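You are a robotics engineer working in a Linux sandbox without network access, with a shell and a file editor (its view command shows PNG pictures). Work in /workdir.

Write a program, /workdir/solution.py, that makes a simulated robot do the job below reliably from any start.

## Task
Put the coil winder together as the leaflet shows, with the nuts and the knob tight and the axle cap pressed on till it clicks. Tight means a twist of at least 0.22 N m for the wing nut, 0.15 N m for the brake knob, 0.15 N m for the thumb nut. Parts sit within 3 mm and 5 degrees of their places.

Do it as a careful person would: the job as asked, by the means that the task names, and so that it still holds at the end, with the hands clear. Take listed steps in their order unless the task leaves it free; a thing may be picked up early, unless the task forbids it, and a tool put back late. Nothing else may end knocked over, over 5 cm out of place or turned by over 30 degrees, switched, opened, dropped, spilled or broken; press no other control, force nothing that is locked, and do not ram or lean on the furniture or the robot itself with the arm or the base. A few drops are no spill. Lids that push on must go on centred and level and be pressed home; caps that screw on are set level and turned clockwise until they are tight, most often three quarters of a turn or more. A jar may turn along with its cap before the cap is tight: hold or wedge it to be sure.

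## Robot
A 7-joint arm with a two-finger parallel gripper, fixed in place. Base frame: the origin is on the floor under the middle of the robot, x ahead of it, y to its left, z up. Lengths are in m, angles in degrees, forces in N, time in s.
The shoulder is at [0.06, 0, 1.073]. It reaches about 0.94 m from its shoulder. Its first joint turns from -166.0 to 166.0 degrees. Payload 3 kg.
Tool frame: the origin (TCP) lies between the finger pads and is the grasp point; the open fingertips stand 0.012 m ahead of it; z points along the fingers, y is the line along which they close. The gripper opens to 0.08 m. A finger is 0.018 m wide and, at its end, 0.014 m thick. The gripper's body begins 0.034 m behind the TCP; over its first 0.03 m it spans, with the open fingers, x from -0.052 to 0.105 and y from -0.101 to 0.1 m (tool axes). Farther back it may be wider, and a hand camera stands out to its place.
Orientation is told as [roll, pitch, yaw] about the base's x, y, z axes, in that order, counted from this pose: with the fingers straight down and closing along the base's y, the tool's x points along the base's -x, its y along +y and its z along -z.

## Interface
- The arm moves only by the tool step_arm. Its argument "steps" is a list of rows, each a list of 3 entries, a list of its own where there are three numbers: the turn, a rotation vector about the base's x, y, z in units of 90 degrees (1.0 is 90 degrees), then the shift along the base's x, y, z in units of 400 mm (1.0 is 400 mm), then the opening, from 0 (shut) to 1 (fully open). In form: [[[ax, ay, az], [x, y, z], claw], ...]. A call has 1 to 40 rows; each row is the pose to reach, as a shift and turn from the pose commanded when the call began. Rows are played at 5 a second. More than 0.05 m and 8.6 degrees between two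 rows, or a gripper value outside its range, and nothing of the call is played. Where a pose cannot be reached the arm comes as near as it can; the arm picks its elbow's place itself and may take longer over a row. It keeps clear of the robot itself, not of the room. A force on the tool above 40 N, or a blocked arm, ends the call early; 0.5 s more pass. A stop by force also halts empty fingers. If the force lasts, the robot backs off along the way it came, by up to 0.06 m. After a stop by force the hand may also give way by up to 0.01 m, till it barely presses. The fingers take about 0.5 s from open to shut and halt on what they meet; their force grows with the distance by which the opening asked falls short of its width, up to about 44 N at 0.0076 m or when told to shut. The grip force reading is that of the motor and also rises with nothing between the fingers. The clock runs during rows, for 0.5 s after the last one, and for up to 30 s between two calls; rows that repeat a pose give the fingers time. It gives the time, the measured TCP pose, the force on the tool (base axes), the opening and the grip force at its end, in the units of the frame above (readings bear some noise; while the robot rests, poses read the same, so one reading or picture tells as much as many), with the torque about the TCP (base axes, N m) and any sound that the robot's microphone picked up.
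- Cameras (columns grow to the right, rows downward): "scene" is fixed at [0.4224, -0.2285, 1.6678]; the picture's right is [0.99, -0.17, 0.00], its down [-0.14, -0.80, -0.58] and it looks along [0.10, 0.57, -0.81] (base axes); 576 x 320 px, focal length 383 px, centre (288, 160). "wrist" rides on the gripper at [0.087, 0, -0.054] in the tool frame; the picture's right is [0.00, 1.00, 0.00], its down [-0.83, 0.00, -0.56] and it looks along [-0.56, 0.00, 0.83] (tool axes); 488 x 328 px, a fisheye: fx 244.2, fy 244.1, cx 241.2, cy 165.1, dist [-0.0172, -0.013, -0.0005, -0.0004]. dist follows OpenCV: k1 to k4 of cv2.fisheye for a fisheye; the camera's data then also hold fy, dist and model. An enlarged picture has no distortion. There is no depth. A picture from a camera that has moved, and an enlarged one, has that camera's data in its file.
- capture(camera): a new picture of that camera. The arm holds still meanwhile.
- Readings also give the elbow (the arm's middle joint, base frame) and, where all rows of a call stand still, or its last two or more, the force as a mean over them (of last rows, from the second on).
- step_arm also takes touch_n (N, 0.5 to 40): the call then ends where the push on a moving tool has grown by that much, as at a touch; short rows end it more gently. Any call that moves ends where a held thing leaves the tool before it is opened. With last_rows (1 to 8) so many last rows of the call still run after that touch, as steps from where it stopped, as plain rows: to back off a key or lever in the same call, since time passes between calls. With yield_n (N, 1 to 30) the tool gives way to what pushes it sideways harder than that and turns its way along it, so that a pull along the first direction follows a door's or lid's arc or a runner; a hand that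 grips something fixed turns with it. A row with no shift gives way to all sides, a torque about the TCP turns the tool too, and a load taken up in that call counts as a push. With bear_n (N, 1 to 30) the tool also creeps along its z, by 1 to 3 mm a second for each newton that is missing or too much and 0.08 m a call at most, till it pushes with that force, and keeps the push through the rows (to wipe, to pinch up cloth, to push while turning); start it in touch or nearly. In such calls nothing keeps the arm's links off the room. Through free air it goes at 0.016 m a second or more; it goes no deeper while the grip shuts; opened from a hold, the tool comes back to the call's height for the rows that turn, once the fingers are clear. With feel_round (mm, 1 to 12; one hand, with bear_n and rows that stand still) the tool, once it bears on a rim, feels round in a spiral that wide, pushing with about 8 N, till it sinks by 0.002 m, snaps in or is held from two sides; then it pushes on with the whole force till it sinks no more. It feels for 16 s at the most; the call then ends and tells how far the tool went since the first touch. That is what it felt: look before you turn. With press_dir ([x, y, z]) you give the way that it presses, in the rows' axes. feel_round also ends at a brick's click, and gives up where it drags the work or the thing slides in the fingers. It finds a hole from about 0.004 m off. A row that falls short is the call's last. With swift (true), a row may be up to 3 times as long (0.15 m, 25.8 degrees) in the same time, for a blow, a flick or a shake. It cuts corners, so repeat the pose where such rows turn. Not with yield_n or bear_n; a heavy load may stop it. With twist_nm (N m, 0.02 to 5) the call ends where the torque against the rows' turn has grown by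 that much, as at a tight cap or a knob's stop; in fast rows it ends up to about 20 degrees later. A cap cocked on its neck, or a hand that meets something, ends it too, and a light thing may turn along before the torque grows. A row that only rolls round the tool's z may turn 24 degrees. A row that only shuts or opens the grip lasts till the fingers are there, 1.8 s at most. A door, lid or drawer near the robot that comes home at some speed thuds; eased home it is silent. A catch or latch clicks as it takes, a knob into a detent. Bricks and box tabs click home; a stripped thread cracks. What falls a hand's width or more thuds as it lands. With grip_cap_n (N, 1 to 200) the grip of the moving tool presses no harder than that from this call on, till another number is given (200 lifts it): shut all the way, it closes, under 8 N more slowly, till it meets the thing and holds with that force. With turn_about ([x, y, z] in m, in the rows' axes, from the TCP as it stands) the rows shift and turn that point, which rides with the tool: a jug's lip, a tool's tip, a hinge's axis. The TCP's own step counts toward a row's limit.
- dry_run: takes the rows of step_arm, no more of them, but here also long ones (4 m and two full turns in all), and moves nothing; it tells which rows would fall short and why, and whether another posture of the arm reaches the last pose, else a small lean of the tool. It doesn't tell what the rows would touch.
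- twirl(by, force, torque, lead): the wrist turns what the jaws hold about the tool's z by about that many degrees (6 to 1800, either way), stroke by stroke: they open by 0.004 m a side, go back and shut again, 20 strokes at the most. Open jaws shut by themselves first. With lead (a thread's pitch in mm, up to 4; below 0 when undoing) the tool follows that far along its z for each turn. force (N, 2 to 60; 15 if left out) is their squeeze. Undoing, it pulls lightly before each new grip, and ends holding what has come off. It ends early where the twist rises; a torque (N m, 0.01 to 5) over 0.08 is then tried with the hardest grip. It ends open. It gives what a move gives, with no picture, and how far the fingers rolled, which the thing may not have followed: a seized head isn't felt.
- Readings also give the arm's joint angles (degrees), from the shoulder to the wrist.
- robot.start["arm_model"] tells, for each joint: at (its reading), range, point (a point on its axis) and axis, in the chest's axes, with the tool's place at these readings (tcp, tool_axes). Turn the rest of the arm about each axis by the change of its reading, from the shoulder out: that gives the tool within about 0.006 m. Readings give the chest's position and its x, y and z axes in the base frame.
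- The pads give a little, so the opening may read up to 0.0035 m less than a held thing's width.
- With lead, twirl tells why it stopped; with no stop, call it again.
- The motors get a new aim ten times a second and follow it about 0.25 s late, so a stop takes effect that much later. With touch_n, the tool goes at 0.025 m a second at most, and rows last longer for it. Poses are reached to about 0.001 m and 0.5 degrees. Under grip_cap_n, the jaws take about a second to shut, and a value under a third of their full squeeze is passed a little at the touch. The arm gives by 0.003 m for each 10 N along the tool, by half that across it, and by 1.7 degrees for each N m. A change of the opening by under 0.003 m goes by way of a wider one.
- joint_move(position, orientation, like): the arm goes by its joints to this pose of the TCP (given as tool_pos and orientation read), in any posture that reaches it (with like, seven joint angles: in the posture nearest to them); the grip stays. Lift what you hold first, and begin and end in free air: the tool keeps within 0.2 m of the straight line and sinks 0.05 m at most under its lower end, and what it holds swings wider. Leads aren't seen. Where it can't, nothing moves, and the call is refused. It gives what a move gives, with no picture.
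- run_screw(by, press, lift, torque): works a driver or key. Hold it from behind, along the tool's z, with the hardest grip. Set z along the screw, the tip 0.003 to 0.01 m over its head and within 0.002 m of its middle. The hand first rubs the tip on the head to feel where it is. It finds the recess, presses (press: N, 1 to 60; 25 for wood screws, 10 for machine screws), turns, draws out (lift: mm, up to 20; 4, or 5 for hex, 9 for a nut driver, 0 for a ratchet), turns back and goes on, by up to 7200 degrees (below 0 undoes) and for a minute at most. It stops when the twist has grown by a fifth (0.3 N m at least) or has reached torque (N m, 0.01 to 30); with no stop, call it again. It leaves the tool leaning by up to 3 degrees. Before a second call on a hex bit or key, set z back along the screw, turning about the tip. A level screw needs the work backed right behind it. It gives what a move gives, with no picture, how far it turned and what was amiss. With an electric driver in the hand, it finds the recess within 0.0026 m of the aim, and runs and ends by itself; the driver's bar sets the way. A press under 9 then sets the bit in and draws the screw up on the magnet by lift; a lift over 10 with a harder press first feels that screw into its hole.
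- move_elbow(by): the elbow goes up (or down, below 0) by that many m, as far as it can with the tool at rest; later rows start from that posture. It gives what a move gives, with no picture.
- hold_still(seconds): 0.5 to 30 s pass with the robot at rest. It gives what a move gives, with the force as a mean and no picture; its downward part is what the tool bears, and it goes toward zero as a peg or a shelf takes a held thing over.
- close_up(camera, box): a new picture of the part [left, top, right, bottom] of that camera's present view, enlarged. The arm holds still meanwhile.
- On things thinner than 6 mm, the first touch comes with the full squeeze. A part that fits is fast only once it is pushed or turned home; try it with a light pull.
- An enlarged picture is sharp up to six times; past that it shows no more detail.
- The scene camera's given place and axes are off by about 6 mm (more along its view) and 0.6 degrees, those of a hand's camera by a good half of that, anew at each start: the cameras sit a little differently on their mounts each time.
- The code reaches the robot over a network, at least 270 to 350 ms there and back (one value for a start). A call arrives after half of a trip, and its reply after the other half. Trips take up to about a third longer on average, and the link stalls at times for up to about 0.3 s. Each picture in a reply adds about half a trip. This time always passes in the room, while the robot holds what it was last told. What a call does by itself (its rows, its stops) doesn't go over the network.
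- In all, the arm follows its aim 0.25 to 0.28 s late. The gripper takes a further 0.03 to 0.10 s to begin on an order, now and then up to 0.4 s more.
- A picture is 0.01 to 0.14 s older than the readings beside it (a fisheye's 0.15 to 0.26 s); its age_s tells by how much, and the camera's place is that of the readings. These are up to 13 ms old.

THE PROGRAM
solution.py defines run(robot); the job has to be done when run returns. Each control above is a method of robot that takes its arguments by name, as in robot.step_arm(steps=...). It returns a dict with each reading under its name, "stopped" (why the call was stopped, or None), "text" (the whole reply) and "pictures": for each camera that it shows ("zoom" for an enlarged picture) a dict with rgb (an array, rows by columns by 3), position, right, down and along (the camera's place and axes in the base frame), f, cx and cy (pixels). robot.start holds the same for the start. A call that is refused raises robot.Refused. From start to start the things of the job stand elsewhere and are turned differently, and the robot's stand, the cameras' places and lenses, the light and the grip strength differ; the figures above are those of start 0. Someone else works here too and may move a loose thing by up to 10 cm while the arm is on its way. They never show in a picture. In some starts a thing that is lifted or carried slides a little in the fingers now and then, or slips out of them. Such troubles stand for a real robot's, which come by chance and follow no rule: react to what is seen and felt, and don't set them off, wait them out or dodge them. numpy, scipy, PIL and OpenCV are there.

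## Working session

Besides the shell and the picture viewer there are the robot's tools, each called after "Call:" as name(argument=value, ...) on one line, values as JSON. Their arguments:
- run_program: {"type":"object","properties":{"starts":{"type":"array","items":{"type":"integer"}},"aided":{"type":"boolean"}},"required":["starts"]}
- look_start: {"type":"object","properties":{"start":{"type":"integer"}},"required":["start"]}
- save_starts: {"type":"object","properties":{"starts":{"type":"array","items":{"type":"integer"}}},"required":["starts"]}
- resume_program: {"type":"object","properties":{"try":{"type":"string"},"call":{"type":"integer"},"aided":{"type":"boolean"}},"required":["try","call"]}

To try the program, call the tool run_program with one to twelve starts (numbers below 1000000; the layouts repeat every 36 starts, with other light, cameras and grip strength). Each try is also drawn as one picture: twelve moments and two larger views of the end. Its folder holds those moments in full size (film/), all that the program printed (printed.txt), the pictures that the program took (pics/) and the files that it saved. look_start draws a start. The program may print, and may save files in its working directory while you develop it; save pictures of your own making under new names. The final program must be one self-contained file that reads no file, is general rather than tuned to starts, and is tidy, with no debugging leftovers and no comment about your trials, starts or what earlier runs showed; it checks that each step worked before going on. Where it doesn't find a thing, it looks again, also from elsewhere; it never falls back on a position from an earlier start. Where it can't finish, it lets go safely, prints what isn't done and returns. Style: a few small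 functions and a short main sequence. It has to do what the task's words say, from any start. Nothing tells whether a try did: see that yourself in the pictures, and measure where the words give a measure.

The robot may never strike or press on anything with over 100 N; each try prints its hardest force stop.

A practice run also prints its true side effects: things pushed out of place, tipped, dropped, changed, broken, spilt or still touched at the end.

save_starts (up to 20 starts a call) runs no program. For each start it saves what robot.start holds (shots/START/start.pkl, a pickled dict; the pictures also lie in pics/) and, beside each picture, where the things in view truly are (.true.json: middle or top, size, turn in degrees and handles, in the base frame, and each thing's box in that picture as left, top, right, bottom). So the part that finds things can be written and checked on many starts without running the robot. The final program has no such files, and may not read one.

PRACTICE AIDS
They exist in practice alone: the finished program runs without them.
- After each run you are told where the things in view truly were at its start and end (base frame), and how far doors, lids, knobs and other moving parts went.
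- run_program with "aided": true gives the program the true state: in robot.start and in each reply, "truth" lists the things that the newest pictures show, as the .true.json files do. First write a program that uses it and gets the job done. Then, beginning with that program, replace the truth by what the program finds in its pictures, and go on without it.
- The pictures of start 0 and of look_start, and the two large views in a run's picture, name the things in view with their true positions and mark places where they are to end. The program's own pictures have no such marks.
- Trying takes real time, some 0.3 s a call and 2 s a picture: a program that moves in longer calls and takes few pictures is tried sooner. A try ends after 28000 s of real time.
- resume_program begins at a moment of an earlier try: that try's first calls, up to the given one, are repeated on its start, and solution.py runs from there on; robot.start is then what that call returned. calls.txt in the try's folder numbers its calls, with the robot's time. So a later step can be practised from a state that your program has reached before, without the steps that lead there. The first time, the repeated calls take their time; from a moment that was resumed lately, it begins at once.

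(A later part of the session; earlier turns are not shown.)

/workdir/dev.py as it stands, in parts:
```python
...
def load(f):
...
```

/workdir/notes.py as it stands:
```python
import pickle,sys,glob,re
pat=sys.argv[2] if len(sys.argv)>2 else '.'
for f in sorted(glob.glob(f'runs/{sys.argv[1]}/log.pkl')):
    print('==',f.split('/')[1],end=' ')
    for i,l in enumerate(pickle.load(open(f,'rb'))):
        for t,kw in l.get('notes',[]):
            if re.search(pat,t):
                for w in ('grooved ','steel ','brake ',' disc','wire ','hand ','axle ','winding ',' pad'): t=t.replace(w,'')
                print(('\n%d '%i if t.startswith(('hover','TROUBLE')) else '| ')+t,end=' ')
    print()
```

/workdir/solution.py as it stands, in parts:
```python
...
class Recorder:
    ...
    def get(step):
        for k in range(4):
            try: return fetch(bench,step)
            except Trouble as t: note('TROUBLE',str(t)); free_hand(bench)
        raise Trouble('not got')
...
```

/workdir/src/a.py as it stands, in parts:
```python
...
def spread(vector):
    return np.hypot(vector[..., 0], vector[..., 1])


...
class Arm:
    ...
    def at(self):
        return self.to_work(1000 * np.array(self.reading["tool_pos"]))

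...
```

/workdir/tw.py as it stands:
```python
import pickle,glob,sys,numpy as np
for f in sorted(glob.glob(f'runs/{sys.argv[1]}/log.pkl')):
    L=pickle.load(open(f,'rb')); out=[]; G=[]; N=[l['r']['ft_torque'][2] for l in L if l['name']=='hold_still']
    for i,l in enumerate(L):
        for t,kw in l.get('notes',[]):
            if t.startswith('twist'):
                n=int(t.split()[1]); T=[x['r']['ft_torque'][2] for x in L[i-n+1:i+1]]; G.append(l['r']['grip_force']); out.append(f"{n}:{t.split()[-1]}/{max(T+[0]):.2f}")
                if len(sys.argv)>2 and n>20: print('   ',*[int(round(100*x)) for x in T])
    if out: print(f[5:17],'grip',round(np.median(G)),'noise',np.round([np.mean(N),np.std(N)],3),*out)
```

Call:
run_program(starts=[21,23,29,216,217,218,220,223,229,237,239,241], aided=true)

```text
start 21: the program ran to its end; ended at 513 s after 254 calls; force stops 0; side effects: none; picture: runs/036_start21/film.png
truly, at the start (base frame, m): cork disc middle [0.549, -0.387, 0.744], turned 151.0 degrees; wire spool middle [0.49, 0.299, 0.765], turned -168.0 degrees; felt pad middle [0.311, 0.291, 0.744], turned 80.0 degrees; felt pad middle [0.321, -0.268, 0.744], turned 114.0 degrees; steel spring middle [0.512, 0.387, 0.75], turned -51.0 degrees; grooved roller middle [0.647, 0.241, 0.746], turned 83.0 degrees; grooved roller middle [0.345, -0.067, 0.746], turned -11.0 degrees; grooved roller middle [0.426, 0.082, 0.746], turned 101.0 degrees; grooved roller middle [0.438, 0.193, 0.746], turned 114.0 degrees; grooved roller middle [0.698, -0.175, 0.746], turned 81.0 degrees; roller cover middle [0.453, -0.325, 0.744], turned -17.0 degrees; hand wheel middle [0.412, -0.167, 0.762], turned -98.0 degrees; winding mandrel middle [0.612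, 0.354, 0.81], turned -102.0 degrees; wing nut middle [0.316, 0.158, 0.75], turned 58.0 degrees; brake knob middle [0.757, 0.399, 0.746], turned 101.0 degrees; thumb nut middle [0.451, 0.412, 0.744], turned 91.0 degrees
truly, at the end (base frame, m): cork disc middle [0.549, -0.387, 0.744], turned 151.0 degrees; wire spool middle [0.49, 0.299, 0.765], turned -168.0 degrees; felt pad middle [0.311, 0.291, 0.744], turned 80.0 degrees; felt pad middle [0.321, -0.268, 0.744], turned 114.0 degrees; steel spring middle [0.512, 0.387, 0.75], turned -51.0 degrees; grooved roller middle [0.647, 0.241, 0.746], turned 83.0 degrees; grooved roller middle [0.345, -0.067, 0.746], turned -11.0 degrees; grooved roller middle [0.426, 0.082, 0.746], turned 101.0 degrees; grooved roller middle [0.438, 0.193, 0.746], turned 114.0 degrees; grooved roller middle [0.698, -0.175, 0.746], turned 81.0 degrees; roller cover middle [0.453, -0.325, 0.744], turned -17.0 degrees; hand wheel middle [0.412, -0.167, 0.762], turned -98.0 degrees; winding mandrel middle [0.612, 0.354, 0.81], turned -102.0 degrees; wing nut middle [0.316, 0.158, 0.75], turned 58.0 degrees; brake knob middle [0.757, 0.399, 0.746], turned 101.0 degrees; thumb nut middle [0.451, 0.412, 0.744], turned 91.0 degrees
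recount [] [('axle cap', np.float64(0.96), array([490., 485., 740.])), ('wing nut', np.float64(0.85), array([316., 158., 740.]))]
recount [] [('brake knob', np.float64(0.77), array([758., 400., 740.])), ('grooved roller', np.float64(0.9), array([647., 241., 740.])), ('grooved roller', np.float64(0.91), array([ 698., -176.,  740.])), ('grooved roller', np.float64(0.99), array([345., -67., 740.])), ('grooved roller', np.float64(0.95), array([426.,  83., 740.])), ('grooved roller', np.float64(0.96), array([438., 193., 740.]))]
recount [] [('winding mandrel', np.float64(0.73), array([612., 355., 748.])), ('thumb nut', np.float64(0.87), array([ 657., -284.,  740.])), ('thumb nut', np.float64(0.88), array([452., 412., 740.]))]
## calls 255 sim 512.5 real 793

start 23: the program ran to its end; ended at 1372 s after 818 calls; force stops 0; side effects: none; picture: runs/036_start23/film.png
truly, at the start (base frame, m): cork disc middle [0.243, -0.665, 0.744], turned -51.0 degrees; wire spool middle [0.533, -0.05, 0.765], turned -56.0 degrees; felt pad middle [0.333, -0.241, 0.744], turned -28.0 degrees; felt pad middle [0.101, -0.621, 0.744], turned 65.0 degrees; steel spring middle [0.537, -0.2, 0.75], turned 69.0 degrees; grooved roller middle [0.559, -0.314, 0.746], turned 87.0 degrees; grooved roller middle [0.213, -0.318, 0.746], turned 170.0 degrees; grooved roller middle [0.145, -0.368, 0.746], turned -139.0 degrees; grooved roller middle [0.182, -0.394, 0.746], turned -137.0 degrees; grooved roller middle [0.135, -0.51, 0.746], turned -56.0 degrees; roller cover middle [-0.067, -0.538, 0.744], turned 154.0 degrees; hand wheel middle [0.214, -0.565, 0.762], turned 79.0 degrees; winding mandrel middle [0.641, -0.287, 0.81], turned -141.0 degrees; wing nut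 middle [0.628, -0.041, 0.75], turned -127.0 degrees; brake knob middle [0.265, -0.165, 0.746], turned 60.0 degrees; thumb nut middle [0.472, -0.118, 0.744], turned -63.0 degrees
truly, at the end (base frame, m): wire spool middle [0.477, -0.286, 0.789], turned -86.0 degrees; felt pad middle [0.424, -0.323, 0.768], turned 3.0 degrees; felt pad middle [0.424, -0.323, 0.76], turned 125.0 degrees; grooved roller middle [0.369, -0.393, 0.762], turned -24.0 degrees; grooved roller middle [0.343, -0.389, 0.762], turned 151.0 degrees; roller cover middle [0.371, -0.375, 0.773], turned -135.0 degrees; hand wheel middle [0.295, -0.486, 0.798], turned -135.0 degrees; winding mandrel middle [0.305, -0.447, 0.82], turned -171.0 degrees; brake knob middle [0.424, -0.322, 0.798], turned -37.0 degrees; thumb nut middle [0.348, -0.351, 0.782], turned 150.0 degrees; thumb nut middle [0.396, -0.399, 0.782], turned -125.0 degrees; axle cap middle [0.295, -0.486, 0.8], turned -110.0 degrees; coil winder leaflet middle [0.529, -0.574, 0.873], turned -143.0 degrees; wooden block middle [0.64, -0.287, 0.753], turned -141.0 degrees
The thumb nut is tight at 0.28 N m.
The thumb nut is tight at 0.29 N m.
The brake knob: the fingers met something on the way down.
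The brake knob is tight at 0.28 N m.
The wing nut is tight at 0.33 N m.
The coil winder is put together.
## calls 819 sim 1371.7 real 1578

start 29: the program ran to its end; ended at 2113 s after 1386 calls; force stops 0; side effects: none; picture: runs/036_start29/film.png
truly, at the start (base frame, m): cork disc middle [0.702, -0.448, 0.744], turned 13.0 degrees; wire spool middle [0.407, 0.124, 0.765], turned -56.0 degrees; felt pad middle [0.717, 0.337, 0.744], turned 103.0 degrees; felt pad middle [0.428, -0.289, 0.744], turned 70.0 degrees; steel spring middle [0.431, -0.007, 0.75], turned -128.0 degrees; grooved roller middle [0.43, -0.214, 0.746], turned -34.0 degrees; grooved roller middle [0.72, -0.186, 0.746], turned 87.0 degrees; grooved roller middle [0.442, -0.091, 0.746], turned -23.0 degrees; grooved roller middle [0.72, -0.027, 0.746], turned -170.0 degrees; grooved roller middle [0.672, 0.022, 0.746], turned -36.0 degrees; roller cover middle [0.475, -0.444, 0.744], turned 27.0 degrees; hand wheel middle [0.576, -0.381, 0.762], turned -15.0 degrees; winding mandrel middle [0.568, 0.315, 0.81], turned -64.0 degrees; wing nut middle [0.691, 0.457, 0.75], turned -78.0 degrees; brake knob middle [0.41, 0.334, 0.746], turned 117.0 degrees; thumb nut middle [0.553, 0.248, 0.744], turned 63.0 degrees
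truly, at the end (base frame, m): cork disc middle [0.702, -0.448, 0.744], turned 13.0 degrees; wire spool middle [0.407, 0.124, 0.765], turned -56.0 degrees; felt pad middle [0.578, 0.072, 0.768], turned 53.0 degrees; grooved roller middle [0.568, 0.028, 0.762], turned 85.0 degrees; roller cover middle [0.578, -0.002, 0.773], turned 90.0 degrees; hand wheel middle [0.576, -0.381, 0.762], turned -15.0 degrees; winding mandrel middle [0.568, 0.315, 0.81], turned -64.0 degrees; wing nut middle [0.691, 0.457, 0.75], turned -78.0 degrees; brake knob middle [0.41, 0.334, 0.746], turned 117.0 degrees; thumb nut middle [0.544, -0.002, 0.782], turned -67.0 degrees; thumb nut middle [0.612, -0.002, 0.782], turned -159.0 degrees; axle cap middle [0.394, 0.232, 0.747], turned -74.0 degrees; coil winder leaflet middle [0.851, 0.044, 0.873], turned -92.0 degrees; enamel mug middle [0.925, -0.52, 0.78], turned 50.0 degrees
The thumb nut is tight at 0.19 N m.
The thumb nut: it turns without getting tight.
The thumb nut is tight at 0.17 N m.
The steel spring: it does not sit in its place.
Stopped: no steel spring is to be seen. Not done: steel spring, brake knob, cork disc, wire spool, wing nut, hand wheel, axle cap, winding mandrel.
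## calls 1387 sim 2113.2 real 2496

start 216: the program ran to its end; ended at 1414 s after 843 calls; force stops 0; side effects: none; picture: runs/036_start216/film.png
truly, at the start (base frame, m): cork disc middle [0.769, 0.192, 0.744], turned -3.0 degrees; wire spool middle [0.2, 0.674, 0.765], turned -158.0 degrees; felt pad middle [0.233, 0.772, 0.744], turned 19.0 degrees; felt pad middle [0.427, 0.325, 0.744], turned -138.0 degrees; steel spring middle [0.492, 0.216, 0.75], turned -8.0 degrees; grooved roller middle [0.31, 0.385, 0.746], turned -55.0 degrees; grooved roller middle [0.467, 0.293, 0.746], turned 13.0 degrees; grooved roller middle [0.233, 0.411, 0.746], turned -159.0 degrees; grooved roller middle [0.661, 0.245, 0.746], turned -80.0 degrees; grooved roller middle [0.546, 0.23, 0.746], turned -166.0 degrees; roller cover middle [0.705, 0.053, 0.744], turned 125.0 degrees; hand wheel middle [0.865, 0.356, 0.762], turned -147.0 degrees; winding mandrel middle [0.306, 0.631, 0.81], turned -11.0 degrees; wing nut middle [0.396, 0.747, 0.75], turned 21.0 degrees; brake knob middle [0.356, 0.426, 0.746], turned -101.0 degrees; thumb nut middle [0.304, 0.521, 0.744], turned -91.0 degrees
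truly, at the end (base frame, m): wire spool middle [0.428, 0.548, 0.789], turned 180.0 degrees; felt pad middle [0.464, 0.495, 0.76], turned 39.0 degrees; felt pad middle [0.464, 0.495, 0.768], turned -128.0 degrees; grooved roller middle [0.487, 0.457, 0.762], turned 143.0 degrees; grooved roller middle [0.53, 0.414, 0.762], turned 151.0 degrees; roller cover middle [0.517, 0.443, 0.773], turned 135.0 degrees; hand wheel middle [0.628, 0.366, 0.798], turned -45.0 degrees; winding mandrel middle [0.588, 0.376, 0.82], turned -41.0 degrees; wing nut middle [0.428, 0.548, 0.824], turned 86.0 degrees; brake knob middle [0.464, 0.495, 0.798], turned -129.0 degrees; thumb nut middle [0.492, 0.419, 0.782], turned 164.0 degrees; thumb nut middle [0.54, 0.467, 0.782], turned -165.0 degrees; axle cap middle [0.627, 0.366, 0.8], turned 65.0 degrees; coil winder leaflet middle [0.725, 0.624, 0.873], turned -50.0 degrees; wooden block middle [0.306, 0.631, 0.753], turned -11.0 degrees
The thumb nut is tight at 0.26 N m.
The thumb nut is tight at 0.24 N m.
The felt pad: it slipped out of the fingers.
The brake knob is tight at 0.26 N m.
The wing nut is tight at 0.40 N m.
The coil winder is put together.
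## calls 844 sim 1414.0 real 1611

start 217: the program ran to its end; ended at 1930 s after 1139 calls; force stops 0; side effects: none; picture: runs/036_start217/film.png
truly, at the start (base frame, m): cork disc middle [0.718, 0.002, 0.744], turned 173.0 degrees; wire spool middle [0.326, 0.693, 0.765], turned 109.0 degrees; felt pad middle [0.063, 0.446, 0.744], turned 89.0 degrees; felt pad middle [0.43, 0.141, 0.744], turned 4.0 degrees; steel spring middle [0.065, 0.518, 0.75], turned 54.0 degrees; grooved roller middle [0.514, 0.419, 0.746], turned -145.0 degrees; grooved roller middle [0.528, -0.018, 0.746], turned -168.0 degrees; grooved roller middle [0.805, 0.304, 0.746], turned -159.0 degrees; grooved roller middle [0.304, 0.295, 0.746], turned 100.0 degrees; grooved roller middle [0.243, 0.317, 0.746], turned 49.0 degrees; roller cover middle [0.664, 0.141, 0.744], turned 96.0 degrees; hand wheel middle [0.796, 0.071, 0.762], turned 89.0 degrees; winding mandrel middle [0.146, 0.55, 0.81], turned -34.0 degrees; wing nut middle [0.121, 0.42, 0.75], turned 92.0 degrees; brake knob middle [0.376, 0.632, 0.746], turned -71.0 degrees; thumb nut middle [0.21, 0.382, 0.744], turned -3.0 degrees
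truly, at the end (base frame, m): wire spool middle [0.357, 0.477, 0.789], turned 99.0 degrees; felt pad middle [0.393, 0.424, 0.768], turned 59.0 degrees; felt pad middle [0.393, 0.424, 0.76], turned 44.0 degrees; grooved roller middle [0.417, 0.386, 0.762], turned -178.0 degrees; grooved roller middle [0.459, 0.344, 0.762], turned 60.0 degrees; roller cover middle [0.446, 0.372, 0.773], turned 135.0 degrees; hand wheel middle [0.557, 0.295, 0.798], turned -45.0 degrees; winding mandrel middle [0.518, 0.306, 0.82], turned -83.0 degrees; wing nut middle [0.357, 0.477, 0.824], turned 92.0 degrees; brake knob middle [0.393, 0.424, 0.798], turned -121.0 degrees; thumb nut middle [0.421, 0.348, 0.782], turned -113.0 degrees; thumb nut middle [0.47, 0.396, 0.782], turned 92.0 degrees; axle cap middle [0.556, 0.295, 0.8], turned -38.0 degrees; coil winder leaflet middle [0.623, 0.52, 0.873], turned -39.0 degrees
The thumb nut is tight at 0.21 N m.
The thumb nut is tight at 0.19 N m.
The brake knob: it slipped out of the fingers.
The brake knob is tight at 0.28 N m.
The wing nut is tight at 0.35 N m.
The coil winder is put together.
## calls 1140 sim 1929.3 real 2310

start 218: the program ran to its end; ended at 1407 s after 892 calls; force stops 0; side effects: none; picture: runs/036_start218/film.png
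truly, at the start (base frame, m): cork disc middle [0.507, 0.14, 0.744], turned -23.0 degrees; wire spool middle [0.023, 0.636, 0.765], turned -148.0 degrees; felt pad middle [0.222, 0.392, 0.744], turned -126.0 degrees; felt pad middle [0.357, 0.18, 0.744], turned 77.0 degrees; steel spring middle [0.157, 0.38, 0.75], turned 83.0 degrees; grooved roller middle [0.33, 0.335, 0.746], turned 167.0 degrees; grooved roller middle [0.593, 0.145, 0.746], turned 167.0 degrees; grooved roller middle [0.278, 0.279, 0.746], turned -74.0 degrees; grooved roller middle [0.387, 0.3, 0.746], turned -12.0 degrees; grooved roller middle [0.255, 0.429, 0.746], turned 157.0 degrees; roller cover middle [0.636, 0.329, 0.744], turned -126.0 degrees; hand wheel middle [0.523, 0.276, 0.762], turned 162.0 degrees; winding mandrel middle [0.15, 0.825, 0.81], turned -62.0 degrees; wing nut middle [0.173, 0.508, 0.75], turned 102.0 degrees; brake knob middle [0.123, 0.478, 0.746], turned 98.0 degrees; thumb nut middle [0.2, 0.444, 0.744], turned 20.0 degrees
truly, at the end (base frame, m): wire spool middle [0.251, 0.583, 0.789], turned -168.0 degrees; felt pad middle [0.287, 0.53, 0.768], turned -125.0 degrees; felt pad middle [0.287, 0.53, 0.76], turned 116.0 degrees; steel spring middle [0.287, 0.53, 0.782], turned 73.0 degrees; grooved roller middle [0.357, 0.475, 0.762], turned -113.0 degrees; grooved roller middle [0.353, 0.449, 0.762], turned -94.0 degrees; grooved roller middle [0.311, 0.492, 0.762], turned 87.0 degrees; roller cover middle [0.34, 0.478, 0.773], turned -45.0 degrees; hand wheel middle [0.451, 0.401, 0.798], turned -45.0 degrees; winding mandrel middle [0.412, 0.412, 0.82], turned -93.0 degrees; wing nut middle [0.251, 0.583, 0.824], turned 105.0 degrees; brake knob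 middle [0.287, 0.53, 0.798], turned -127.0 degrees; thumb nut middle [0.315, 0.454, 0.782], turned -162.0 degrees; thumb nut middle [0.363, 0.502, 0.782], turned -81.0 degrees; axle cap middle [0.45, 0.401, 0.8], turned -54.0 degrees; coil winder leaflet middle [0.559, 0.63, 0.873], turned -44.0 degrees
The thumb nut is tight at 0.23 N m.
The thumb nut is tight at 0.23 N m.
The steel spring: it has slid in the fingers.
The brake knob is tight at 0.30 N m.
The wing nut: it does not lie as it seemed to.
The wing nut is tight at 0.33 N m.
The coil winder is put together.
## calls 893 sim 1406.4 real 1636

start 220: the program ran to its end; ended at 1483 s after 860 calls; force stops 0; side effects: none; picture: runs/036_start220/film.png
truly, at the start (base frame, m): cork disc middle [0.777, -0.267, 0.744], turned 117.0 degrees; wire spool middle [0.408, 0.043, 0.765], turned 149.0 degrees; felt pad middle [0.673, 0.028, 0.744], turned -115.0 degrees; felt pad middle [0.472, -0.267, 0.744], turned 116.0 degrees; steel spring middle [0.684, 0.173, 0.75], turned 115.0 degrees; grooved roller middle [0.542, -0.19, 0.746], turned -64.0 degrees; grooved roller middle [0.476, 0.088, 0.746], turned -174.0 degrees; grooved roller middle [0.372, -0.064, 0.746], turned 104.0 degrees; grooved roller middle [0.678, -0.194, 0.746], turned 53.0 degrees; grooved roller middle [0.343, 0.369, 0.746], turned 164.0 degrees; roller cover middle [0.423, -0.356, 0.744], turned -34.0 degrees; hand wheel middle [0.443, -0.165, 0.762], turned -38.0 degrees; winding mandrel middle [0.552, 0.3, 0.81], turned -94.0 degrees; wing nut middle [0.393, 0.17, 0.75], turned 166.0 degrees; brake knob middle [0.552, 0.419, 0.746], turned 16.0 degrees; thumb nut middle [0.369, 0.285, 0.744], turned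 -114.0 degrees
truly, at the end (base frame, m): wire spool middle [0.591, 0.185, 0.789], turned 159.0 degrees; felt pad middle [0.578, 0.122, 0.76], turned -87.0 degrees; felt pad middle [0.578, 0.122, 0.768], turned -170.0 degrees; grooved roller middle [0.568, 0.078, 0.762], turned -85.0 degrees; grooved roller middle [0.568, 0.018, 0.762], turned 146.0 degrees; roller cover middle [0.579, 0.048, 0.773], turned 90.0 degrees; hand wheel middle [0.602, -0.085, 0.798], turned -89.0 degrees; winding mandrel middle [0.582, -0.05, 0.82], turned -134.0 degrees; wing nut middle [0.59, 0.185, 0.824], turned -127.0 degrees; brake knob middle [0.578, 0.122, 0.798], turned -23.0 degrees; thumb nut middle [0.544, 0.048, 0.782], turned -56.0 degrees; thumb nut middle [0.612, 0.048, 0.782], turned 3.0 degrees; axle cap middle [0.602, -0.085, 0.8], turned -83.0 degrees; coil winder leaflet middle [0.845, 0.118, 0.873], turned -93.0 degrees; wooden block middle [0.551, 0.299, 0.753], turned -94.0 degrees
The grooved roller: the fingers did not get hold of it.
The thumb nut is tight at 0.24 N m.
The thumb nut is tight at 0.23 N m.
The brake knob is tight at 0.25 N m.
The wing nut is tight at 0.34 N m.
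The coil winder is put together.
## calls 861 sim 1482.9 real 1719

start 223: the program ran to its end; ended at 1613 s after 968 calls; force stops 0; side effects: none; picture: runs/036_start223/film.png
truly, at the start (base frame, m): cork disc middle [0.427, 0.292, 0.744], turned -77.0 degrees; wire spool middle [0.349, 0.358, 0.765], turned -177.0 degrees; felt pad middle [0.272, 0.455, 0.744], turned 34.0 degrees; felt pad middle [0.556, 0.1, 0.744], turned 73.0 degrees; steel spring middle [0.236, 0.665, 0.75], turned 1.0 degrees; grooved roller middle [0.525, 0.485, 0.746], turned -165.0 degrees; grooved roller middle [0.194, 0.415, 0.746], turned -144.0 degrees; grooved roller middle [0.554, 0.165, 0.746], turned -151.0 degrees; grooved roller middle [0.5, 0.182, 0.746], turned -41.0 degrees; grooved roller middle [0.264, 0.513, 0.746], turned 164.0 degrees; roller cover middle [0.82, 0.315, 0.744], turned -152.0 degrees; hand wheel middle [0.63, 0.255, 0.762], turned 96.0 degrees; winding mandrel middle [0.189, 0.648, 0.81], turned -44.0 degrees; wing nut middle [0.363, 0.662, 0.75], turned -65.0 degrees; brake knob middle [0.274, 0.625, 0.746], turned 77.0 degrees; thumb nut middle [0.159, 0.515, 0.744], turned 43.0 degrees
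truly, at the end (base frame, m): wire spool middle [0.357, 0.548, 0.789], turned -167.0 degrees; felt pad middle [0.393, 0.495, 0.76], turned 23.0 degrees; felt pad middle [0.393, 0.494, 0.768], turned 122.0 degrees; grooved roller middle [0.459, 0.414, 0.762], turned -14.0 degrees; grooved roller middle [0.417, 0.456, 0.762], turned 78.0 degrees; roller cover middle [0.445, 0.443, 0.773], turned -45.0 degrees; hand wheel middle [0.557, 0.366, 0.798], turned -45.0 degrees; winding mandrel middle [0.518, 0.377, 0.82], turned -83.0 degrees; wing nut middle [0.357, 0.548, 0.824], turned -130.0 degrees; brake knob middle [0.393, 0.495, 0.798], turned 13.0 degrees; thumb nut middle [0.421, 0.419, 0.782], turned -76.0 degrees; thumb nut middle [0.47, 0.467, 0.782], turned 21.0 degrees; axle cap middle [0.556, 0.366, 0.8], turned 127.0 degrees; coil winder leaflet middle [0.651, 0.568, 0.873], turned -40.0 degrees
The thumb nut is tight at 0.21 N m.
The thumb nut is tight at 0.23 N m.
The brake knob is tight at 0.31 N m.
The wing nut is tight at 0.33 N m.
The axle cap: it does not click on.
The coil winder is put together.
## calls 969 sim 1613.3 real 1853

start 229: the program ran to its end; ended at 1734 s after 1079 calls; force stops 0; side effects: none; picture: runs/036_start229/film.png
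truly, at the start (base frame, m): cork disc middle [0.646, -0.431, 0.744], turned -171.0 degrees; wire spool middle [0.738, 0.241, 0.765], turned -120.0 degrees; felt pad middle [0.839, -0.035, 0.744], turned -23.0 degrees; felt pad middle [0.558, -0.273, 0.744], turned 64.0 degrees; steel spring middle [0.598, 0.056, 0.75], turned 86.0 degrees; grooved roller middle [0.791, -0.31, 0.746], turned 16.0 degrees; grooved roller middle [0.845, -0.191, 0.746], turned 94.0 degrees; grooved roller middle [0.569, -0.056, 0.746], turned -33.0 degrees; grooved roller middle [0.613, 0.25, 0.746], turned 162.0 degrees; grooved roller middle [0.637, 0.093, 0.746], turned 113.0 degrees; roller cover middle [0.624, -0.148, 0.744], turned 177.0 degrees; hand wheel middle [0.699, -0.33, 0.762], turned -161.0 degrees; winding mandrel middle [0.9, 0.287, 0.81], turned -70.0 degrees; wing nut middle [0.62, 0.191, 0.75], turned 68.0 degrees; brake knob middle [0.631, -0.03, 0.746], turned 67.0 degrees; thumb nut middle [0.834, 0.111, 0.744], turned 21.0 degrees
truly, at the end (base frame, m): wire spool middle [0.74, 0.135, 0.789], turned -145.0 degrees; felt pad middle [0.728, 0.072, 0.76], turned 6.0 degrees; felt pad middle [0.728, 0.073, 0.768], turned 104.0 degrees; grooved roller middle [0.718, -0.032, 0.762], turned -162.0 degrees; grooved roller middle [0.718, 0.028, 0.762], turned -93.0 degrees; roller cover middle [0.728, -0.001, 0.773], turned -90.0 degrees; hand wheel middle [0.752, -0.135, 0.798], turned -90.0 degrees; winding mandrel middle [0.732, -0.099, 0.82], turned -100.0 degrees; wing nut middle [0.74, 0.135, 0.824], turned 42.0 degrees; brake knob middle [0.728, 0.072, 0.798], turned 146.0 degrees; thumb nut middle [0.762, -0.002, 0.782], turned -102.0 degrees; thumb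 nut middle [0.694, -0.002, 0.782], turned -135.0 degrees; axle cap middle [0.752, -0.135, 0.8], turned -167.0 degrees; coil winder leaflet middle [1.008, 0.007, 0.873], turned -100.0 degrees
The grooved roller: the fingers did not get hold of it.
The grooved roller: the arm did not get through: out of reach.
The thumb nut is tight at 0.25 N m.
The thumb nut is tight at 0.26 N m.
The brake knob: it slipped out of the fingers.
The brake knob: its thread does not catch this way up.
The brake knob is tight at 0.28 N m.
The wire spool: it slipped out of the fingers.
While putting it down: it slipped out of the fingers.
The wing nut: it does not lie as it seemed to.
The wing nut is tight at 0.39 N m.
The coil winder is put together.
## calls 1080 sim 1734.2 real 1914

start 237: the program ran to its end; ended at 1558 s after 973 calls; force stops 0; side effects: none; picture: runs/036_start237/film.png
truly, at the start (base frame, m): cork disc middle [0.549, -0.387, 0.744], turned 151.0 degrees; wire spool middle [0.49, 0.299, 0.765], turned -168.0 degrees; felt pad middle [0.311, 0.291, 0.744], turned 80.0 degrees; felt pad middle [0.321, -0.268, 0.744], turned 114.0 degrees; steel spring middle [0.512, 0.387, 0.75], turned -51.0 degrees; grooved roller middle [0.647, 0.241, 0.746], turned 83.0 degrees; grooved roller middle [0.345, -0.067, 0.746], turned -11.0 degrees; grooved roller middle [0.426, 0.082, 0.746], turned 101.0 degrees; grooved roller middle [0.438, 0.193, 0.746], turned 114.0 degrees; grooved roller middle [0.698, -0.175, 0.746], turned 81.0 degrees; roller cover middle [0.453, -0.325, 0.744], turned -17.0 degrees; hand wheel middle [0.412, -0.167, 0.762], turned -98.0 degrees; winding mandrel middle [0.612, 0.354, 0.81], turned -102.0 degrees; wing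 nut middle [0.316, 0.158, 0.75], turned 58.0 degrees; brake knob middle [0.757, 0.399, 0.746], turned 101.0 degrees; thumb nut middle [0.451, 0.412, 0.744], turned 91.0 degrees
truly, at the end (base frame, m): wire spool middle [0.54, 0.185, 0.789], turned -178.0 degrees; felt pad middle [0.528, 0.122, 0.768], turned 60.0 degrees; felt pad middle [0.528, 0.122, 0.76], turned 174.0 degrees; grooved roller middle [0.518, 0.018, 0.762], turned 143.0 degrees; grooved roller middle [0.518, 0.078, 0.762], turned -166.0 degrees; roller cover middle [0.528, 0.048, 0.773], turned 90.0 degrees; hand wheel middle [0.552, -0.085, 0.798], turned -90.0 degrees; winding mandrel middle [0.532, -0.05, 0.82], turned -142.0 degrees; brake knob middle [0.528, 0.122, 0.798], turned 45.0 degrees; thumb nut middle [0.494, 0.048, 0.782], turned -138.0 degrees; thumb nut middle [0.562, 0.048, 0.782], turned 22.0 degrees; axle cap middle [0.552, -0.085, 0.8], turned -125.0 degrees; coil winder leaflet middle [0.784, 0.121, 0.873], turned -88.0 degrees
The thumb nut is tight at 0.19 N m.
The thumb nut is tight at 0.21 N m.
The brake knob is tight at 0.26 N m.
The wing nut is tight at 0.37 N m.
The coil winder is put together.
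## calls 974 sim 1557.8 real 1788

start 239: the program ran to its end; ended at 91 s after 74 calls; force stops 0; side effects: none; picture: runs/036_start239/film.png
truly, at the start (base frame, m): cork disc middle [0.243, -0.665, 0.744], turned -51.0 degrees; wire spool middle [0.533, -0.05, 0.765], turned -56.0 degrees; felt pad middle [0.333, -0.241, 0.744], turned -28.0 degrees; felt pad middle [0.101, -0.621, 0.744], turned 65.0 degrees; steel spring middle [0.537, -0.2, 0.75], turned 69.0 degrees; grooved roller middle [0.559, -0.314, 0.746], turned 87.0 degrees; grooved roller middle [0.213, -0.318, 0.746], turned 170.0 degrees; grooved roller middle [0.145, -0.368, 0.746], turned -139.0 degrees; grooved roller middle [0.182, -0.394, 0.746], turned -137.0 degrees; grooved roller middle [0.135, -0.51, 0.746], turned -56.0 degrees; roller cover middle [-0.067, -0.538, 0.744], turned 154.0 degrees; hand wheel middle [0.214, -0.565, 0.762], turned 79.0 degrees; winding mandrel middle [0.641, -0.287, 0.81], turned -141.0 degrees; wing nut middle [0.628, -0.041, 0.75], turned -127.0 degrees; brake knob middle [0.265, -0.165, 0.746], turned 60.0 degrees; thumb nut middle [0.472, -0.118, 0.744], turned -63.0 degrees
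truly, at the end (base frame, m): cork disc middle [0.243, -0.665, 0.744], turned -51.0 degrees; wire spool middle [0.533, -0.05, 0.765], turned -56.0 degrees; felt pad middle [0.333, -0.241, 0.744], turned -28.0 degrees; felt pad middle [0.101, -0.621, 0.744], turned 65.0 degrees; steel spring middle [0.537, -0.2, 0.75], turned 69.0 degrees; grooved roller middle [0.559, -0.314, 0.746], turned 87.0 degrees; grooved roller middle [0.213, -0.318, 0.746], turned 170.0 degrees; grooved roller middle [0.145, -0.368, 0.746], turned -139.0 degrees; grooved roller middle [0.182, -0.394, 0.746], turned -137.0 degrees; grooved roller middle [0.135, -0.51, 0.746], turned -56.0 degrees; roller cover middle [-0.067, -0.538, 0.744], turned 154.0 degrees; hand wheel middle [0.214, -0.565, 0.762], turned 79.0 degrees; winding mandrel middle [0.641, -0.287, 0.81], turned -141.0 degrees; wing nut middle [0.628, -0.041, 0.75], turned -127.0 degrees; brake knob middle [0.265, -0.165, 0.746], turned 60.0 degrees; thumb nut middle [0.472, -0.118, 0.744], turned -63.0 degrees
Stopped: the arm did not get through: out of reach. Not done: grooved roller, roller cover, thumb nut, felt pad, steel spring, brake knob, cork disc, wire spool, wing nut, hand wheel, axle cap, winding mandrel.
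## calls 75 sim 90.5 real 104

start 241: the program ran to its end; ended at 1522 s after 892 calls; force stops 0; side effects: none; picture: runs/036_start241/film.png
truly, at the start (base frame, m): cork disc middle [0.597, 0.241, 0.744], turned 87.0 degrees; wire spool middle [0.247, 0.493, 0.765], turned 82.0 degrees; felt pad middle [0.38, 0.452, 0.744], turned -26.0 degrees; felt pad middle [0.815, 0.218, 0.744], turned -74.0 degrees; steel spring middle [0.383, 0.397, 0.75], turned -86.0 degrees; grooved roller middle [0.486, 0.273, 0.746], turned 29.0 degrees; grooved roller middle [0.426, 0.48, 0.746], turned -60.0 degrees; grooved roller middle [0.873, 0.248, 0.746], turned 41.0 degrees; grooved roller middle [0.529, 0.385, 0.746], turned -143.0 degrees; grooved roller middle [0.388, 0.639, 0.746], turned 143.0 degrees; roller cover middle [0.703, 0.174, 0.744], turned 91.0 degrees; hand wheel middle [0.865, 0.362, 0.762], turned 53.0 degrees; winding mandrel middle [0.358, 0.72, 0.81], turned -54.0 degrees; wing nut middle [0.299, 0.666, 0.75], turned 58.0 degrees; brake knob middle [0.451, 0.735, 0.746], turned 126.0 degrees; thumb nut middle [0.223, 0.698, 0.744], turned -101.0 degrees
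truly, at the end (base frame, m): wire spool middle [0.498, 0.548, 0.789], turned 62.0 degrees; felt pad middle [0.535, 0.495, 0.768], turned -46.0 degrees; felt pad middle [0.535, 0.495, 0.76], turned -3.0 degrees; grooved roller middle [0.558, 0.457, 0.762], turned 140.0 degrees; grooved roller middle [0.601, 0.414, 0.762], turned 107.0 degrees; roller cover middle [0.587, 0.443, 0.773], turned 135.0 degrees; hand wheel middle [0.698, 0.365, 0.798], turned -45.0 degrees; winding mandrel middle [0.659, 0.376, 0.82], turned -94.0 degrees; wing nut middle [0.499, 0.548, 0.824], turned 80.0 degrees; brake knob middle [0.535, 0.495, 0.798], turned 19.0 degrees; thumb nut middle [0.563, 0.419, 0.782], turned 92.0 degrees; thumb nut middle [0.611, 0.467, 0.782], turned -177.0 degrees; axle cap middle [0.698, 0.366, 0.8], turned 1.0 degrees; coil winder leaflet middle [0.734, 0.676, 0.873], turned -38.0 degrees
The thumb nut is tight at 0.26 N m.
The thumb nut is tight at 0.25 N m.
The brake knob is tight at 0.29 N m.
The wing nut is tight at 0.35 N m.
The hand wheel: it does not lie as it seemed to.
The coil winder is put together.
## calls 893 sim 1522.2 real 1721
```

```bash
cd /workdir; python3 tw.py '036_start29' v; python3 tw.py '036_start2??'; python3 notes.py '036_start29' | tail -6 | cut -c1-2500
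```

```text
    12 13 17 23 19 11 9 2 4 -2 0 15 20 17 9 10 3 7 6 0 -2 3 7 17 6 14 8 5 7 1
    12 3 -1 4 5 -6 -1 6 11 12 8 11 1 2 5 4 3 9 15 16 12 14 11 2 2 6 4 10 15 9
    9 3 2 1 1 -2 10 14 19 17 6 10 9 1 3 -4 -7 22 21 13 11 14 7 6 5 -4 5 15 15 12
    12 11 22 24 15 17 5 0 7 1 -4 8 19 13 17 16 4 10 5 -4 0 5 15 17 12 9 12 10 9 4
    15 8 10 1 3 1 6 14 15 15 11 15 7 4 -4 1 6 15 21 10 17 11 7 14 -4 -2 5 9 22 12
    19 10 12 10 6 8 -3 -6 7 14 21 6 10 9 7 4 4 1 10 14 13 13 17 15 6 6 -1 0 -2 6
    17 19 14 4 10 1 4 -4 6 14 16 10 15 14 10 -1 1 1 0 12 17 14 12 11 7 6 3 -12 3 15
    13 5 -2 2 -4 10 15 23 10 10 4 5 3 0 -1 10 13 19 15 8 11 7 0 1 1 10 16 14 13 16
    18 15 13 11 8 -1 0 0 10 13 16 15 4 10 8 -6 2 4 11 11 16 16 12 12 7 6 -1 3 8 16
    16 11 7 10 1 4 5 -1 12 13 21 16 14 10 6 0 -7 4 10 16 15 16 12
    17 16 5 7 3 4 -2 4 12 26 16 11 12 6 6 0 5 5 12 15 14 14 11 6 3 -1 -2 8 9 17
    11 9 7 11 2 1 1 -1 8 23 17 12 14 9 3 0 2 3 9 14 17 7 12 9 9 2 -3 5 6 21
    8 10 11 8 6 -3 -5 7 9 16 15 8 16 2 5 1 -1 10 7 20 6 11
    19 17 14 7 0 6 -3 2 2 13 17 20 9 3 10 6 0 6 8 13 14 10 12 11 6 5 -2 2 7 13
036_start29/ grip 23 noise [-0.001  0.02 ] 30:0.2/0.23 30:0.14/0.16 30:0.19/0.22 30:0.2/0.24 30:0.16/0.22 30:0.15/0.21 30:0.17/0.19 30:0.16/0.23 30:0.15/0.18 23:0.17/0.21 30:0.18/0.26 30:0.17/0.23 22:0.13/0.20 30:0.17/0.20
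036_start216 grip 31 noise [0.005 0.02 ] 5:0.26/0.30 5:0.24/0.30 13:0.26/0.31 12:0.4/0.46
036_start217 grip 26 noise [0.001 0.021] 30:0.22/0.26 30:0.18/0.19 30:0.17/0.24 30:0.16/0.22 30:0.21/0.25 30:0.19/0.23 30:0.18/0.22 30:0.19/0.21 8:0.28/0.38 5:0.35/0.42
036_start218 grip 31 noise [-0.002  0.021] 30:0.22/0.30 2:0.17/0.25 12:0.23/0.28 5:0.22/0.30 30:0.23/0.25 8:0.3/0.34 5:0.33/0.37
036_start220 grip 25 noise [0.001 0.019] 30:0.24/0.31 30:0.23/0.28 15:0.25/0.29 12:0.34/0.38
036_start223 grip 28 noise [-0.001  0.021] 4:0.21/0.27 30:0.19/0.24 30:0.21/0.25 4:0.23/0.26 21:0.23/0.30 8:0.31/0.38 12:0.33/0.42
036_start229 grip 34 noise [-0.002  0.021] 5:0.25/0.30 6:0.26/0.28 6:0.28/0.35 12:0.39/0.45
036_start237 grip 25 noise [0.003 0.02 ] 30:0.2/0.24 30:0.19/0.25 30:0.19/0.27 30:0.19/0.24 30:0.21/0.27 12:0.26/0.27 14:0.37/0.44
036_start241 grip 34 noise [0.002 0.02 ] 5:0.26/0.33 28:0.25/0.29 11:0.29/0.38 13:0.35/0.45
689 TROUBLE thumb nut it turns without getting tight [ 0.1 34.5 52. ] | stray thumb nut 0.54 [ 0. 34.4 37. ] 0.0 [ -0.2 -33.9 45.2] 71:0.32 79:0.30 
781 hover thumb nut 0.54 [ 0.4 -0.3 0. ] 250.0 0 | pull 5.9 | stop 3.2 | twist 23 0.15 0.16 0.12 0.17 | stop 73.41 | twist 30 0.08 0.09 0.17 0.18 | stop 195.51 | twist 30 0.05 0.06 0.21 0.17 | stop 498.01 | twist 22 0.2 0.06 0.11 0.13 | stop 564.82 | twist 30 0.02 0.07 0.13 0.17 | check thumb nut 0.54 [-0.2 0. 0. ] 0.0 
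954 hover felt 0.69 [-0.2 -0. 0. ] 330.0 0 | held felt 0.52 [ 0.1 -0.2 -0. ] 26.6 | held felt 0.44 [-0.1 -0. -0. ] 26.6 | aim [0.2 0.3 2.3] 20 | depth 4.7 | left -0.5 | check felt 0.63 [ 0.1 -0.3 0. ] 0.0 
981 hover felt 0.72 [ 0.6 -0.3 0. ] 80.0 0 | held felt 0.56 [ 0.6 -0.2 0. ] 27.2 | held felt 0.45 [ 0. -0. -0.] 27.2 | aim [0.3 0.5 3.1] 30 | depth 2.4 | felt 0 8.1 [ 0.1 0.3 -8.1] | left -0.6 | check felt 0.6 [-0.4 -0.1 0. ] 0.0 
1010 hover spring 0.37 [-0.1 -0.1 0. ] 50.0 0 | held spring 0.33 [-0.1 -0.4 -0. ] 12.2 | held spring 0.4 [-0.1 0.2 -0. ] 12.2 | aim [-0.3 0.1 3.1] 30 | depth 5.0 | left -0.9 | check spring 0.38 [1.4 1.1 0. ] 0.0 | recheck spring 0.23 [ 0. 0.8 -9. ] [0. 0. 1.] 
1047 TROUBLE spring it does not sit in its place [-220.3 -31.5 308.6] | stray spring 0.37 [-74. 0. 32.1] 0.0 [-74.4 -0.1 31.6] 84:0.20 90:0.15 | stray spring 0.38 [-74. 0. 33.1] 0.0 [-0.2 34. 45.2] 68:0.15 90:0.14 | stray spring 0.35 [-74. 0.4 32.1] 0.0 [ -0.2 -33.9 45.2] 79:0.25 78:0.24 | stray spring 0.37 [-74. -0.4 33.1] 0.0 [-0.3 -0.1 37. ] 67:0.27 65:0.26 | stray spring 0.23 [ -6.9 -68.4 7.6] 81.56 [ 30.1 -10.5 27.5] 71:0.22 97:0.16 | stray spring 0.37 [-74. -0.4 33.1] 0.0 [-29.8 -10.5 27.5] 81:0.24 81:0.23 | stray spring 0.19 [-309.6 -27.3 50.6] 86.45 [-338.1 -17.4 0. ] 63:0.16 0:0.13 | stray spring 0.29 [494.7 350.5 6. ] 90.0 [531.5 340.5 0. ] 0:0.16 | stray spring 0.19 [-306.5 -28.9 47. ] 90.0 [-294.9 -9.5 0. ] 0:0.14 70:0.11 
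```

```bash
cd /workdir && cat > qq.py <<'EOF'
exec(open('dev.py').read())
arm,L=load(glob.glob(f'runs/{sys.argv[1]}/log.pkl')[0])
for l in L[int(sys.argv[2]):int(sys.argv[3])]:
    if l['name'] in('step_arm','joint_move'):
        arm.reading=l['r']; print(l['i'],l['name'][:5],'>'.join(x for x in l['stack'][-4:] if x not in('play','move')),arm.at.round(),'r%d'%spread(arm.at-arm.shoulder),np.array(l['r']['joint angles']).round().astype(int),(l['r'].get('stopped') or '')[:50],[x[:230] for x in l['r']['text'].split('\n') if 'reach' in x] or '')
    if l['name']=='dry_run' and 'fall short' in l['r']['text']: print(l['i'],l['r']['text'][:200])
EOF
python3 qq.py 036_start239 28 80
```

```text
28 step_ explore>calibrate [-110.   -5.  148.] r485 [-119   49   82  135  -63   58 -128]  
31 step_ explore [ -6. -63. 326.] r424 [-155   53  117  138  -46   79   38]  
35 joint glance>travel>anchor>swing [ -6. -63. 325.] r424 [-145   71  116  136  -59   93   46]  
36 joint glance>travel>anchor>swing [ -6. -63. 325.] r424 [-145   71  116  136  -59   93   46]  
37 joint glance>travel>anchor>swing [ -6. -63. 325.] r424 [-145   71  116  136  -59   93   46]  
38 step_ glance>travel [-409. -208.  326.] r458 [-89  55 112 131 -50  81  38]  
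42 joint glance>travel>anchor>swing [-409. -208.  326.] r458 [-89  54 112 132 -49  80  38]  
43 joint glance>travel>anchor>swing [-409. -208.  326.] r458 [-90  53 112 132 -48  80  38]  
44 joint glance>travel>anchor>swing [-409. -208.  326.] r458 [-90  52 112 132 -48  79  37]  
45 step_ glance>travel [-233. -163.  324.] r373 [-117   60  118  138  -42   94   40]  
46 step_ travel>descend [-233. -163.  307.] r373 [-117   60  116  139  -44   92   41]  
50 joint glance>travel>anchor>swing [-234. -163.  309.] r374 [-109   74  115  137  -52  102   49]  
51 joint glance>travel>anchor>swing [-234. -163.  309.] r374 [-109   74  115  137  -52  102   49]  
52 joint glance>travel>anchor>swing [-234. -163.  309.] r374 [-109   74  115  137  -52  102   49]  
53 step_ glance>travel [   7. -123.  311.] r366 [-141   80  114  133  -50  113   54]  
54 step_ travel>descend [   7. -123.  302.] r365 [-141   81  113  134  -51  112   54]  
57 would fall short: row 3, 4 (row 3: joint 1, 2 at its end (1 is at the shoulder); short by 0.032 m and 5.0 degrees; another posture of the arm reaches the last pose)
58 would fall short: row 5, 6 (row 5: joint 1, 2 at its end (1 is at the shoulder); short by 0.025 m and 0.0 degrees; another posture of the arm reaches the last pose)
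59 would fall short: row 3, 4 (row 3: joint 1, 2 at its end (1 is at the shoulder); short by 0.026 m and 4.0 degrees; another posture of the arm reaches the last pose)
60 would fall short: row 5, 6 (row 5: joint 1, 2 at its end (1 is at the shoulder); short by 0.021 m and 0.0 degrees; another posture of the arm reaches the last pose)
61 would fall short: row 3, 4 (row 3: joint 1, 2 at its end (1 is at the shoulder); short by 0.02 m and 3.0 degrees; another posture of the arm reaches the last pose)
62 would fall short: row 5, 6 (row 5: joint 1, 2 at its end (1 is at the shoulder); short by 0.014 m and 0.0 degrees; another posture of the arm reaches the last pose)
63 would fall short: row 3, 4 (row 3: joint 1, 2 at its end (1 is at the shoulder); short by 0.012 m and 2.0 degrees; another posture of the arm reaches the last pose)
64 would fall short: row 5, 6 (row 5: joint 1, 2 at its end (1 is at the shoulder); short by 0.01 m and 0.0 degrees; another posture of the arm reaches the last pose)
65 would fall short: row 3, 4 (row 3: joint 1, 2 at its end (1 is at the shoulder); short by 0.006 m and 1.0 degrees; another posture of the arm reaches the last pose)
66 would fall short: row 5, 6 (row 5: joint 1, 2 at its end (1 is at the shoulder); short by 0.004 m and 0.0 degrees; another posture of the arm reaches the last pose)
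67 would fall short: row 4 (row 4: joint 1, 2 at its end (1 is at the shoulder); short by 0.038 m and 0.0 degrees; another posture of the arm reaches the last pose)
68 would fall short: row 6 (row 6: joint 1, 2 at its end (1 is at the shoulder); short by 0.037 m and 0.0 degrees; another posture of the arm reaches the last pose)
69 step_ glance>travel [   7. -123.  321.] r366 [-141   80  115  132  -49  113   54]  
70 joint glance>travel>anchor>swing [   7. -125.  319.] r364 [-142   78  115  132  -49  112   53]  
71 joint glance>travel>anchor>swing [   7. -125.  319.] r364 [-142   78  115  132  -49  112   53]  
72 joint glance>travel>anchor>swing [   7. -125.  319.] r364 [-142   78  115  132  -49  112   53]  
73 step_ glance>travel [ 177. -184.  319.] r373 [-164   99  122  137  -64  122   60]  ['out of reach, approached as far as the arm can: row 6 (row 6: joint 1, 2 at its end (1 is at the shoulder); short by 0.032 m and 6.0 degrees)']
74 step_  [ 176. -184.  319.] r373 [-164   98  122  137  -64  122   60]  
```

```bash
cd /workdir && cat > t21.py <<'EOF'
import pickle,glob,numpy as np
R=[]
for f in sorted(glob.glob('runs/0[23]*/log.pkl')):
    if f<'runs/028': continue
    L=pickle.load(open(f,'rb')); y0=None
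    for i,l in enumerate(L):
        for t,kw in l.get('notes',[]):
            nuts=[x for x in l['r'].get('truth') or [] if x['name']=='thumb nut']
            P=next((x['r']['tool_pos'] for x in L[i::-1] if 'tool_pos' in x['r']),None)
            nuts=[x for x in nuts if np.hypot(*np.subtract(x['centre'],P)[:2])<.01]
            if t.startswith('held thumb') and 'set_on' in l['stack']: y0=nuts[0]['yaw'] if nuts else None; T=[]
            if t.startswith('twist') and y0 is not None: T.append(float(t.split()[-1])); g=l['r']['grip_force']
            if t.startswith('check thumb') and y0 is not None and nuts: R.append((g,f[5:-8],(y0-nuts[0]['yaw'])%360,max(T),round(np.mean(T),2),len(T))); y0=None
for r in sorted(R): print(*r)
EOF
python3 t21.py; python3 qq.py 036_start239 0 28; python3 notes.py '036_start223' | tail -4 | cut -c1-900; python3 notes.py '036_start229' 'TROUBLE'| head -4
```

```text
22.3 028_start14 266.0 0.17 0.16 5
22.7 036_start29 266.0 0.2 0.18 3
23.2 028_start9 272.0 0.2 0.19 4
24.3 033_start51 267.0 0.25 0.25 1
24.6 028_start44 268.0 0.21 0.21 2
24.7 033_start19 273.0 0.23 0.22 2
24.8 036_start237 270.0 0.2 0.19 3
24.9 033_start12 272.0 0.19 0.18 5
25.2 033_start10 271.0 0.22 0.22 2
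25.7 028_start36 269.0 0.2 0.2 2
26.1 036_start217 273.0 0.22 0.19 5
26.4 036_start220 272.0 0.24 0.24 1
26.5 036_start223 278.0 0.21 0.2 3
28.1 033_start18 268.0 0.25 0.25 1
28.6 033_start39 259.0 0.26 0.26 1
29.6 028_start5 270.0 0.25 0.25 1
29.8 028_start8 269.0 0.24 0.24 1
29.8 036_start218 272.0 0.23 0.21 3
30.6 036_start216 269.0 0.26 0.26 1
33.7 033_start16 266.0 0.28 0.28 1
34.0 028_start6 273.0 0.27 0.27 1
34.0 036_start229 268.0 0.26 0.26 1
34.1 036_start241 327.0 0.26 0.26 1
34.5 033_start11 272.0 0.21 0.21 2
42.9 035_start23 267.0 0.25 0.25 1
43.2 036_start23 267.0 0.28 0.28 1
43.9 033_start17 270.0 0.32 0.32 1
4 step_ explore>search_plate [-10. -61. 326.] r425 [-89 -26  36 140  16  62 -13]  
9 step_ explore>calibrate [  2.  -4. 149.] r484 [-104   12   52  140  -17   34  102]  
12 step_ explore>calibrate [-108.   -5.  150.] r484 [-109   22   70  138  -35   39   25]  
15 step_ explore>calibrate [110.  -2. 115.] r507 [-120   27   54  134  -38   36   26]  
20 step_ explore>calibrate [  2.  -3. 115.] r484 [-124   38   70  136  -56   45  -52]  
23 step_ explore>calibrate [111.  -2. 115.] r507 [-137   50   73  131  -65   54 -128]  
876 hover cap 0.66 [0.2 0. 0. ] 270.0 0 | held cap 0.36 [-0.2 -0.5 0. ] 16.9 | held cap 0.31 [ 0.4 0. -0. ] 16.9 | aim [0.1 1. 3.5] 200 | depth 0.5 | press 12 60.3 None | press 18 59.6 None | press 26 58.3 None 
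897 TROUBLE cap it does not click on [133.6 27.5 75. ] | down cap [270. 30. 0.] -0.1 0 [-0.8 0.2 0.2] 
915 hover cap 0.68 [-1. 0.5 0. ] 220.0 0 | held cap 0.35 [ 0.1 -0.2 0. ] 17.4 | held cap 0.35 [ 0.1 -0. -0. ] 17.4 | aim [ 0.2 -0.3 2.9] 200 | depth 3.8 | press 12 52.0 snap | check cap 0.64 [ 0.1 -0.4 0. ] 0.0 
945 hover mandrel 0.51 [-0.1 0. 0. ] 240.0 0 | held mandrel 0.36 [ 0.2 -0.1 -0. ] 6.1 | held mandrel 0.35 [ 0. -0. -0.] 6.1 | aim [-0.8 0.2 3.6] 200 | depth 4.0 | left -0.1 | check mandrel 0.51 [-0.5 -0.4 0. ] 0.0 
== 036_start229 
137 TROUBLE roller the fingers did not get hold of it [190.4 116.9 18.2] 
141 TROUBLE roller the arm did not get through: out of reach [190.1 117.2 332.3] 
568 TROUBLE knob it slipped out of the fingers [ 27.7 -95.4 89.8] 
```

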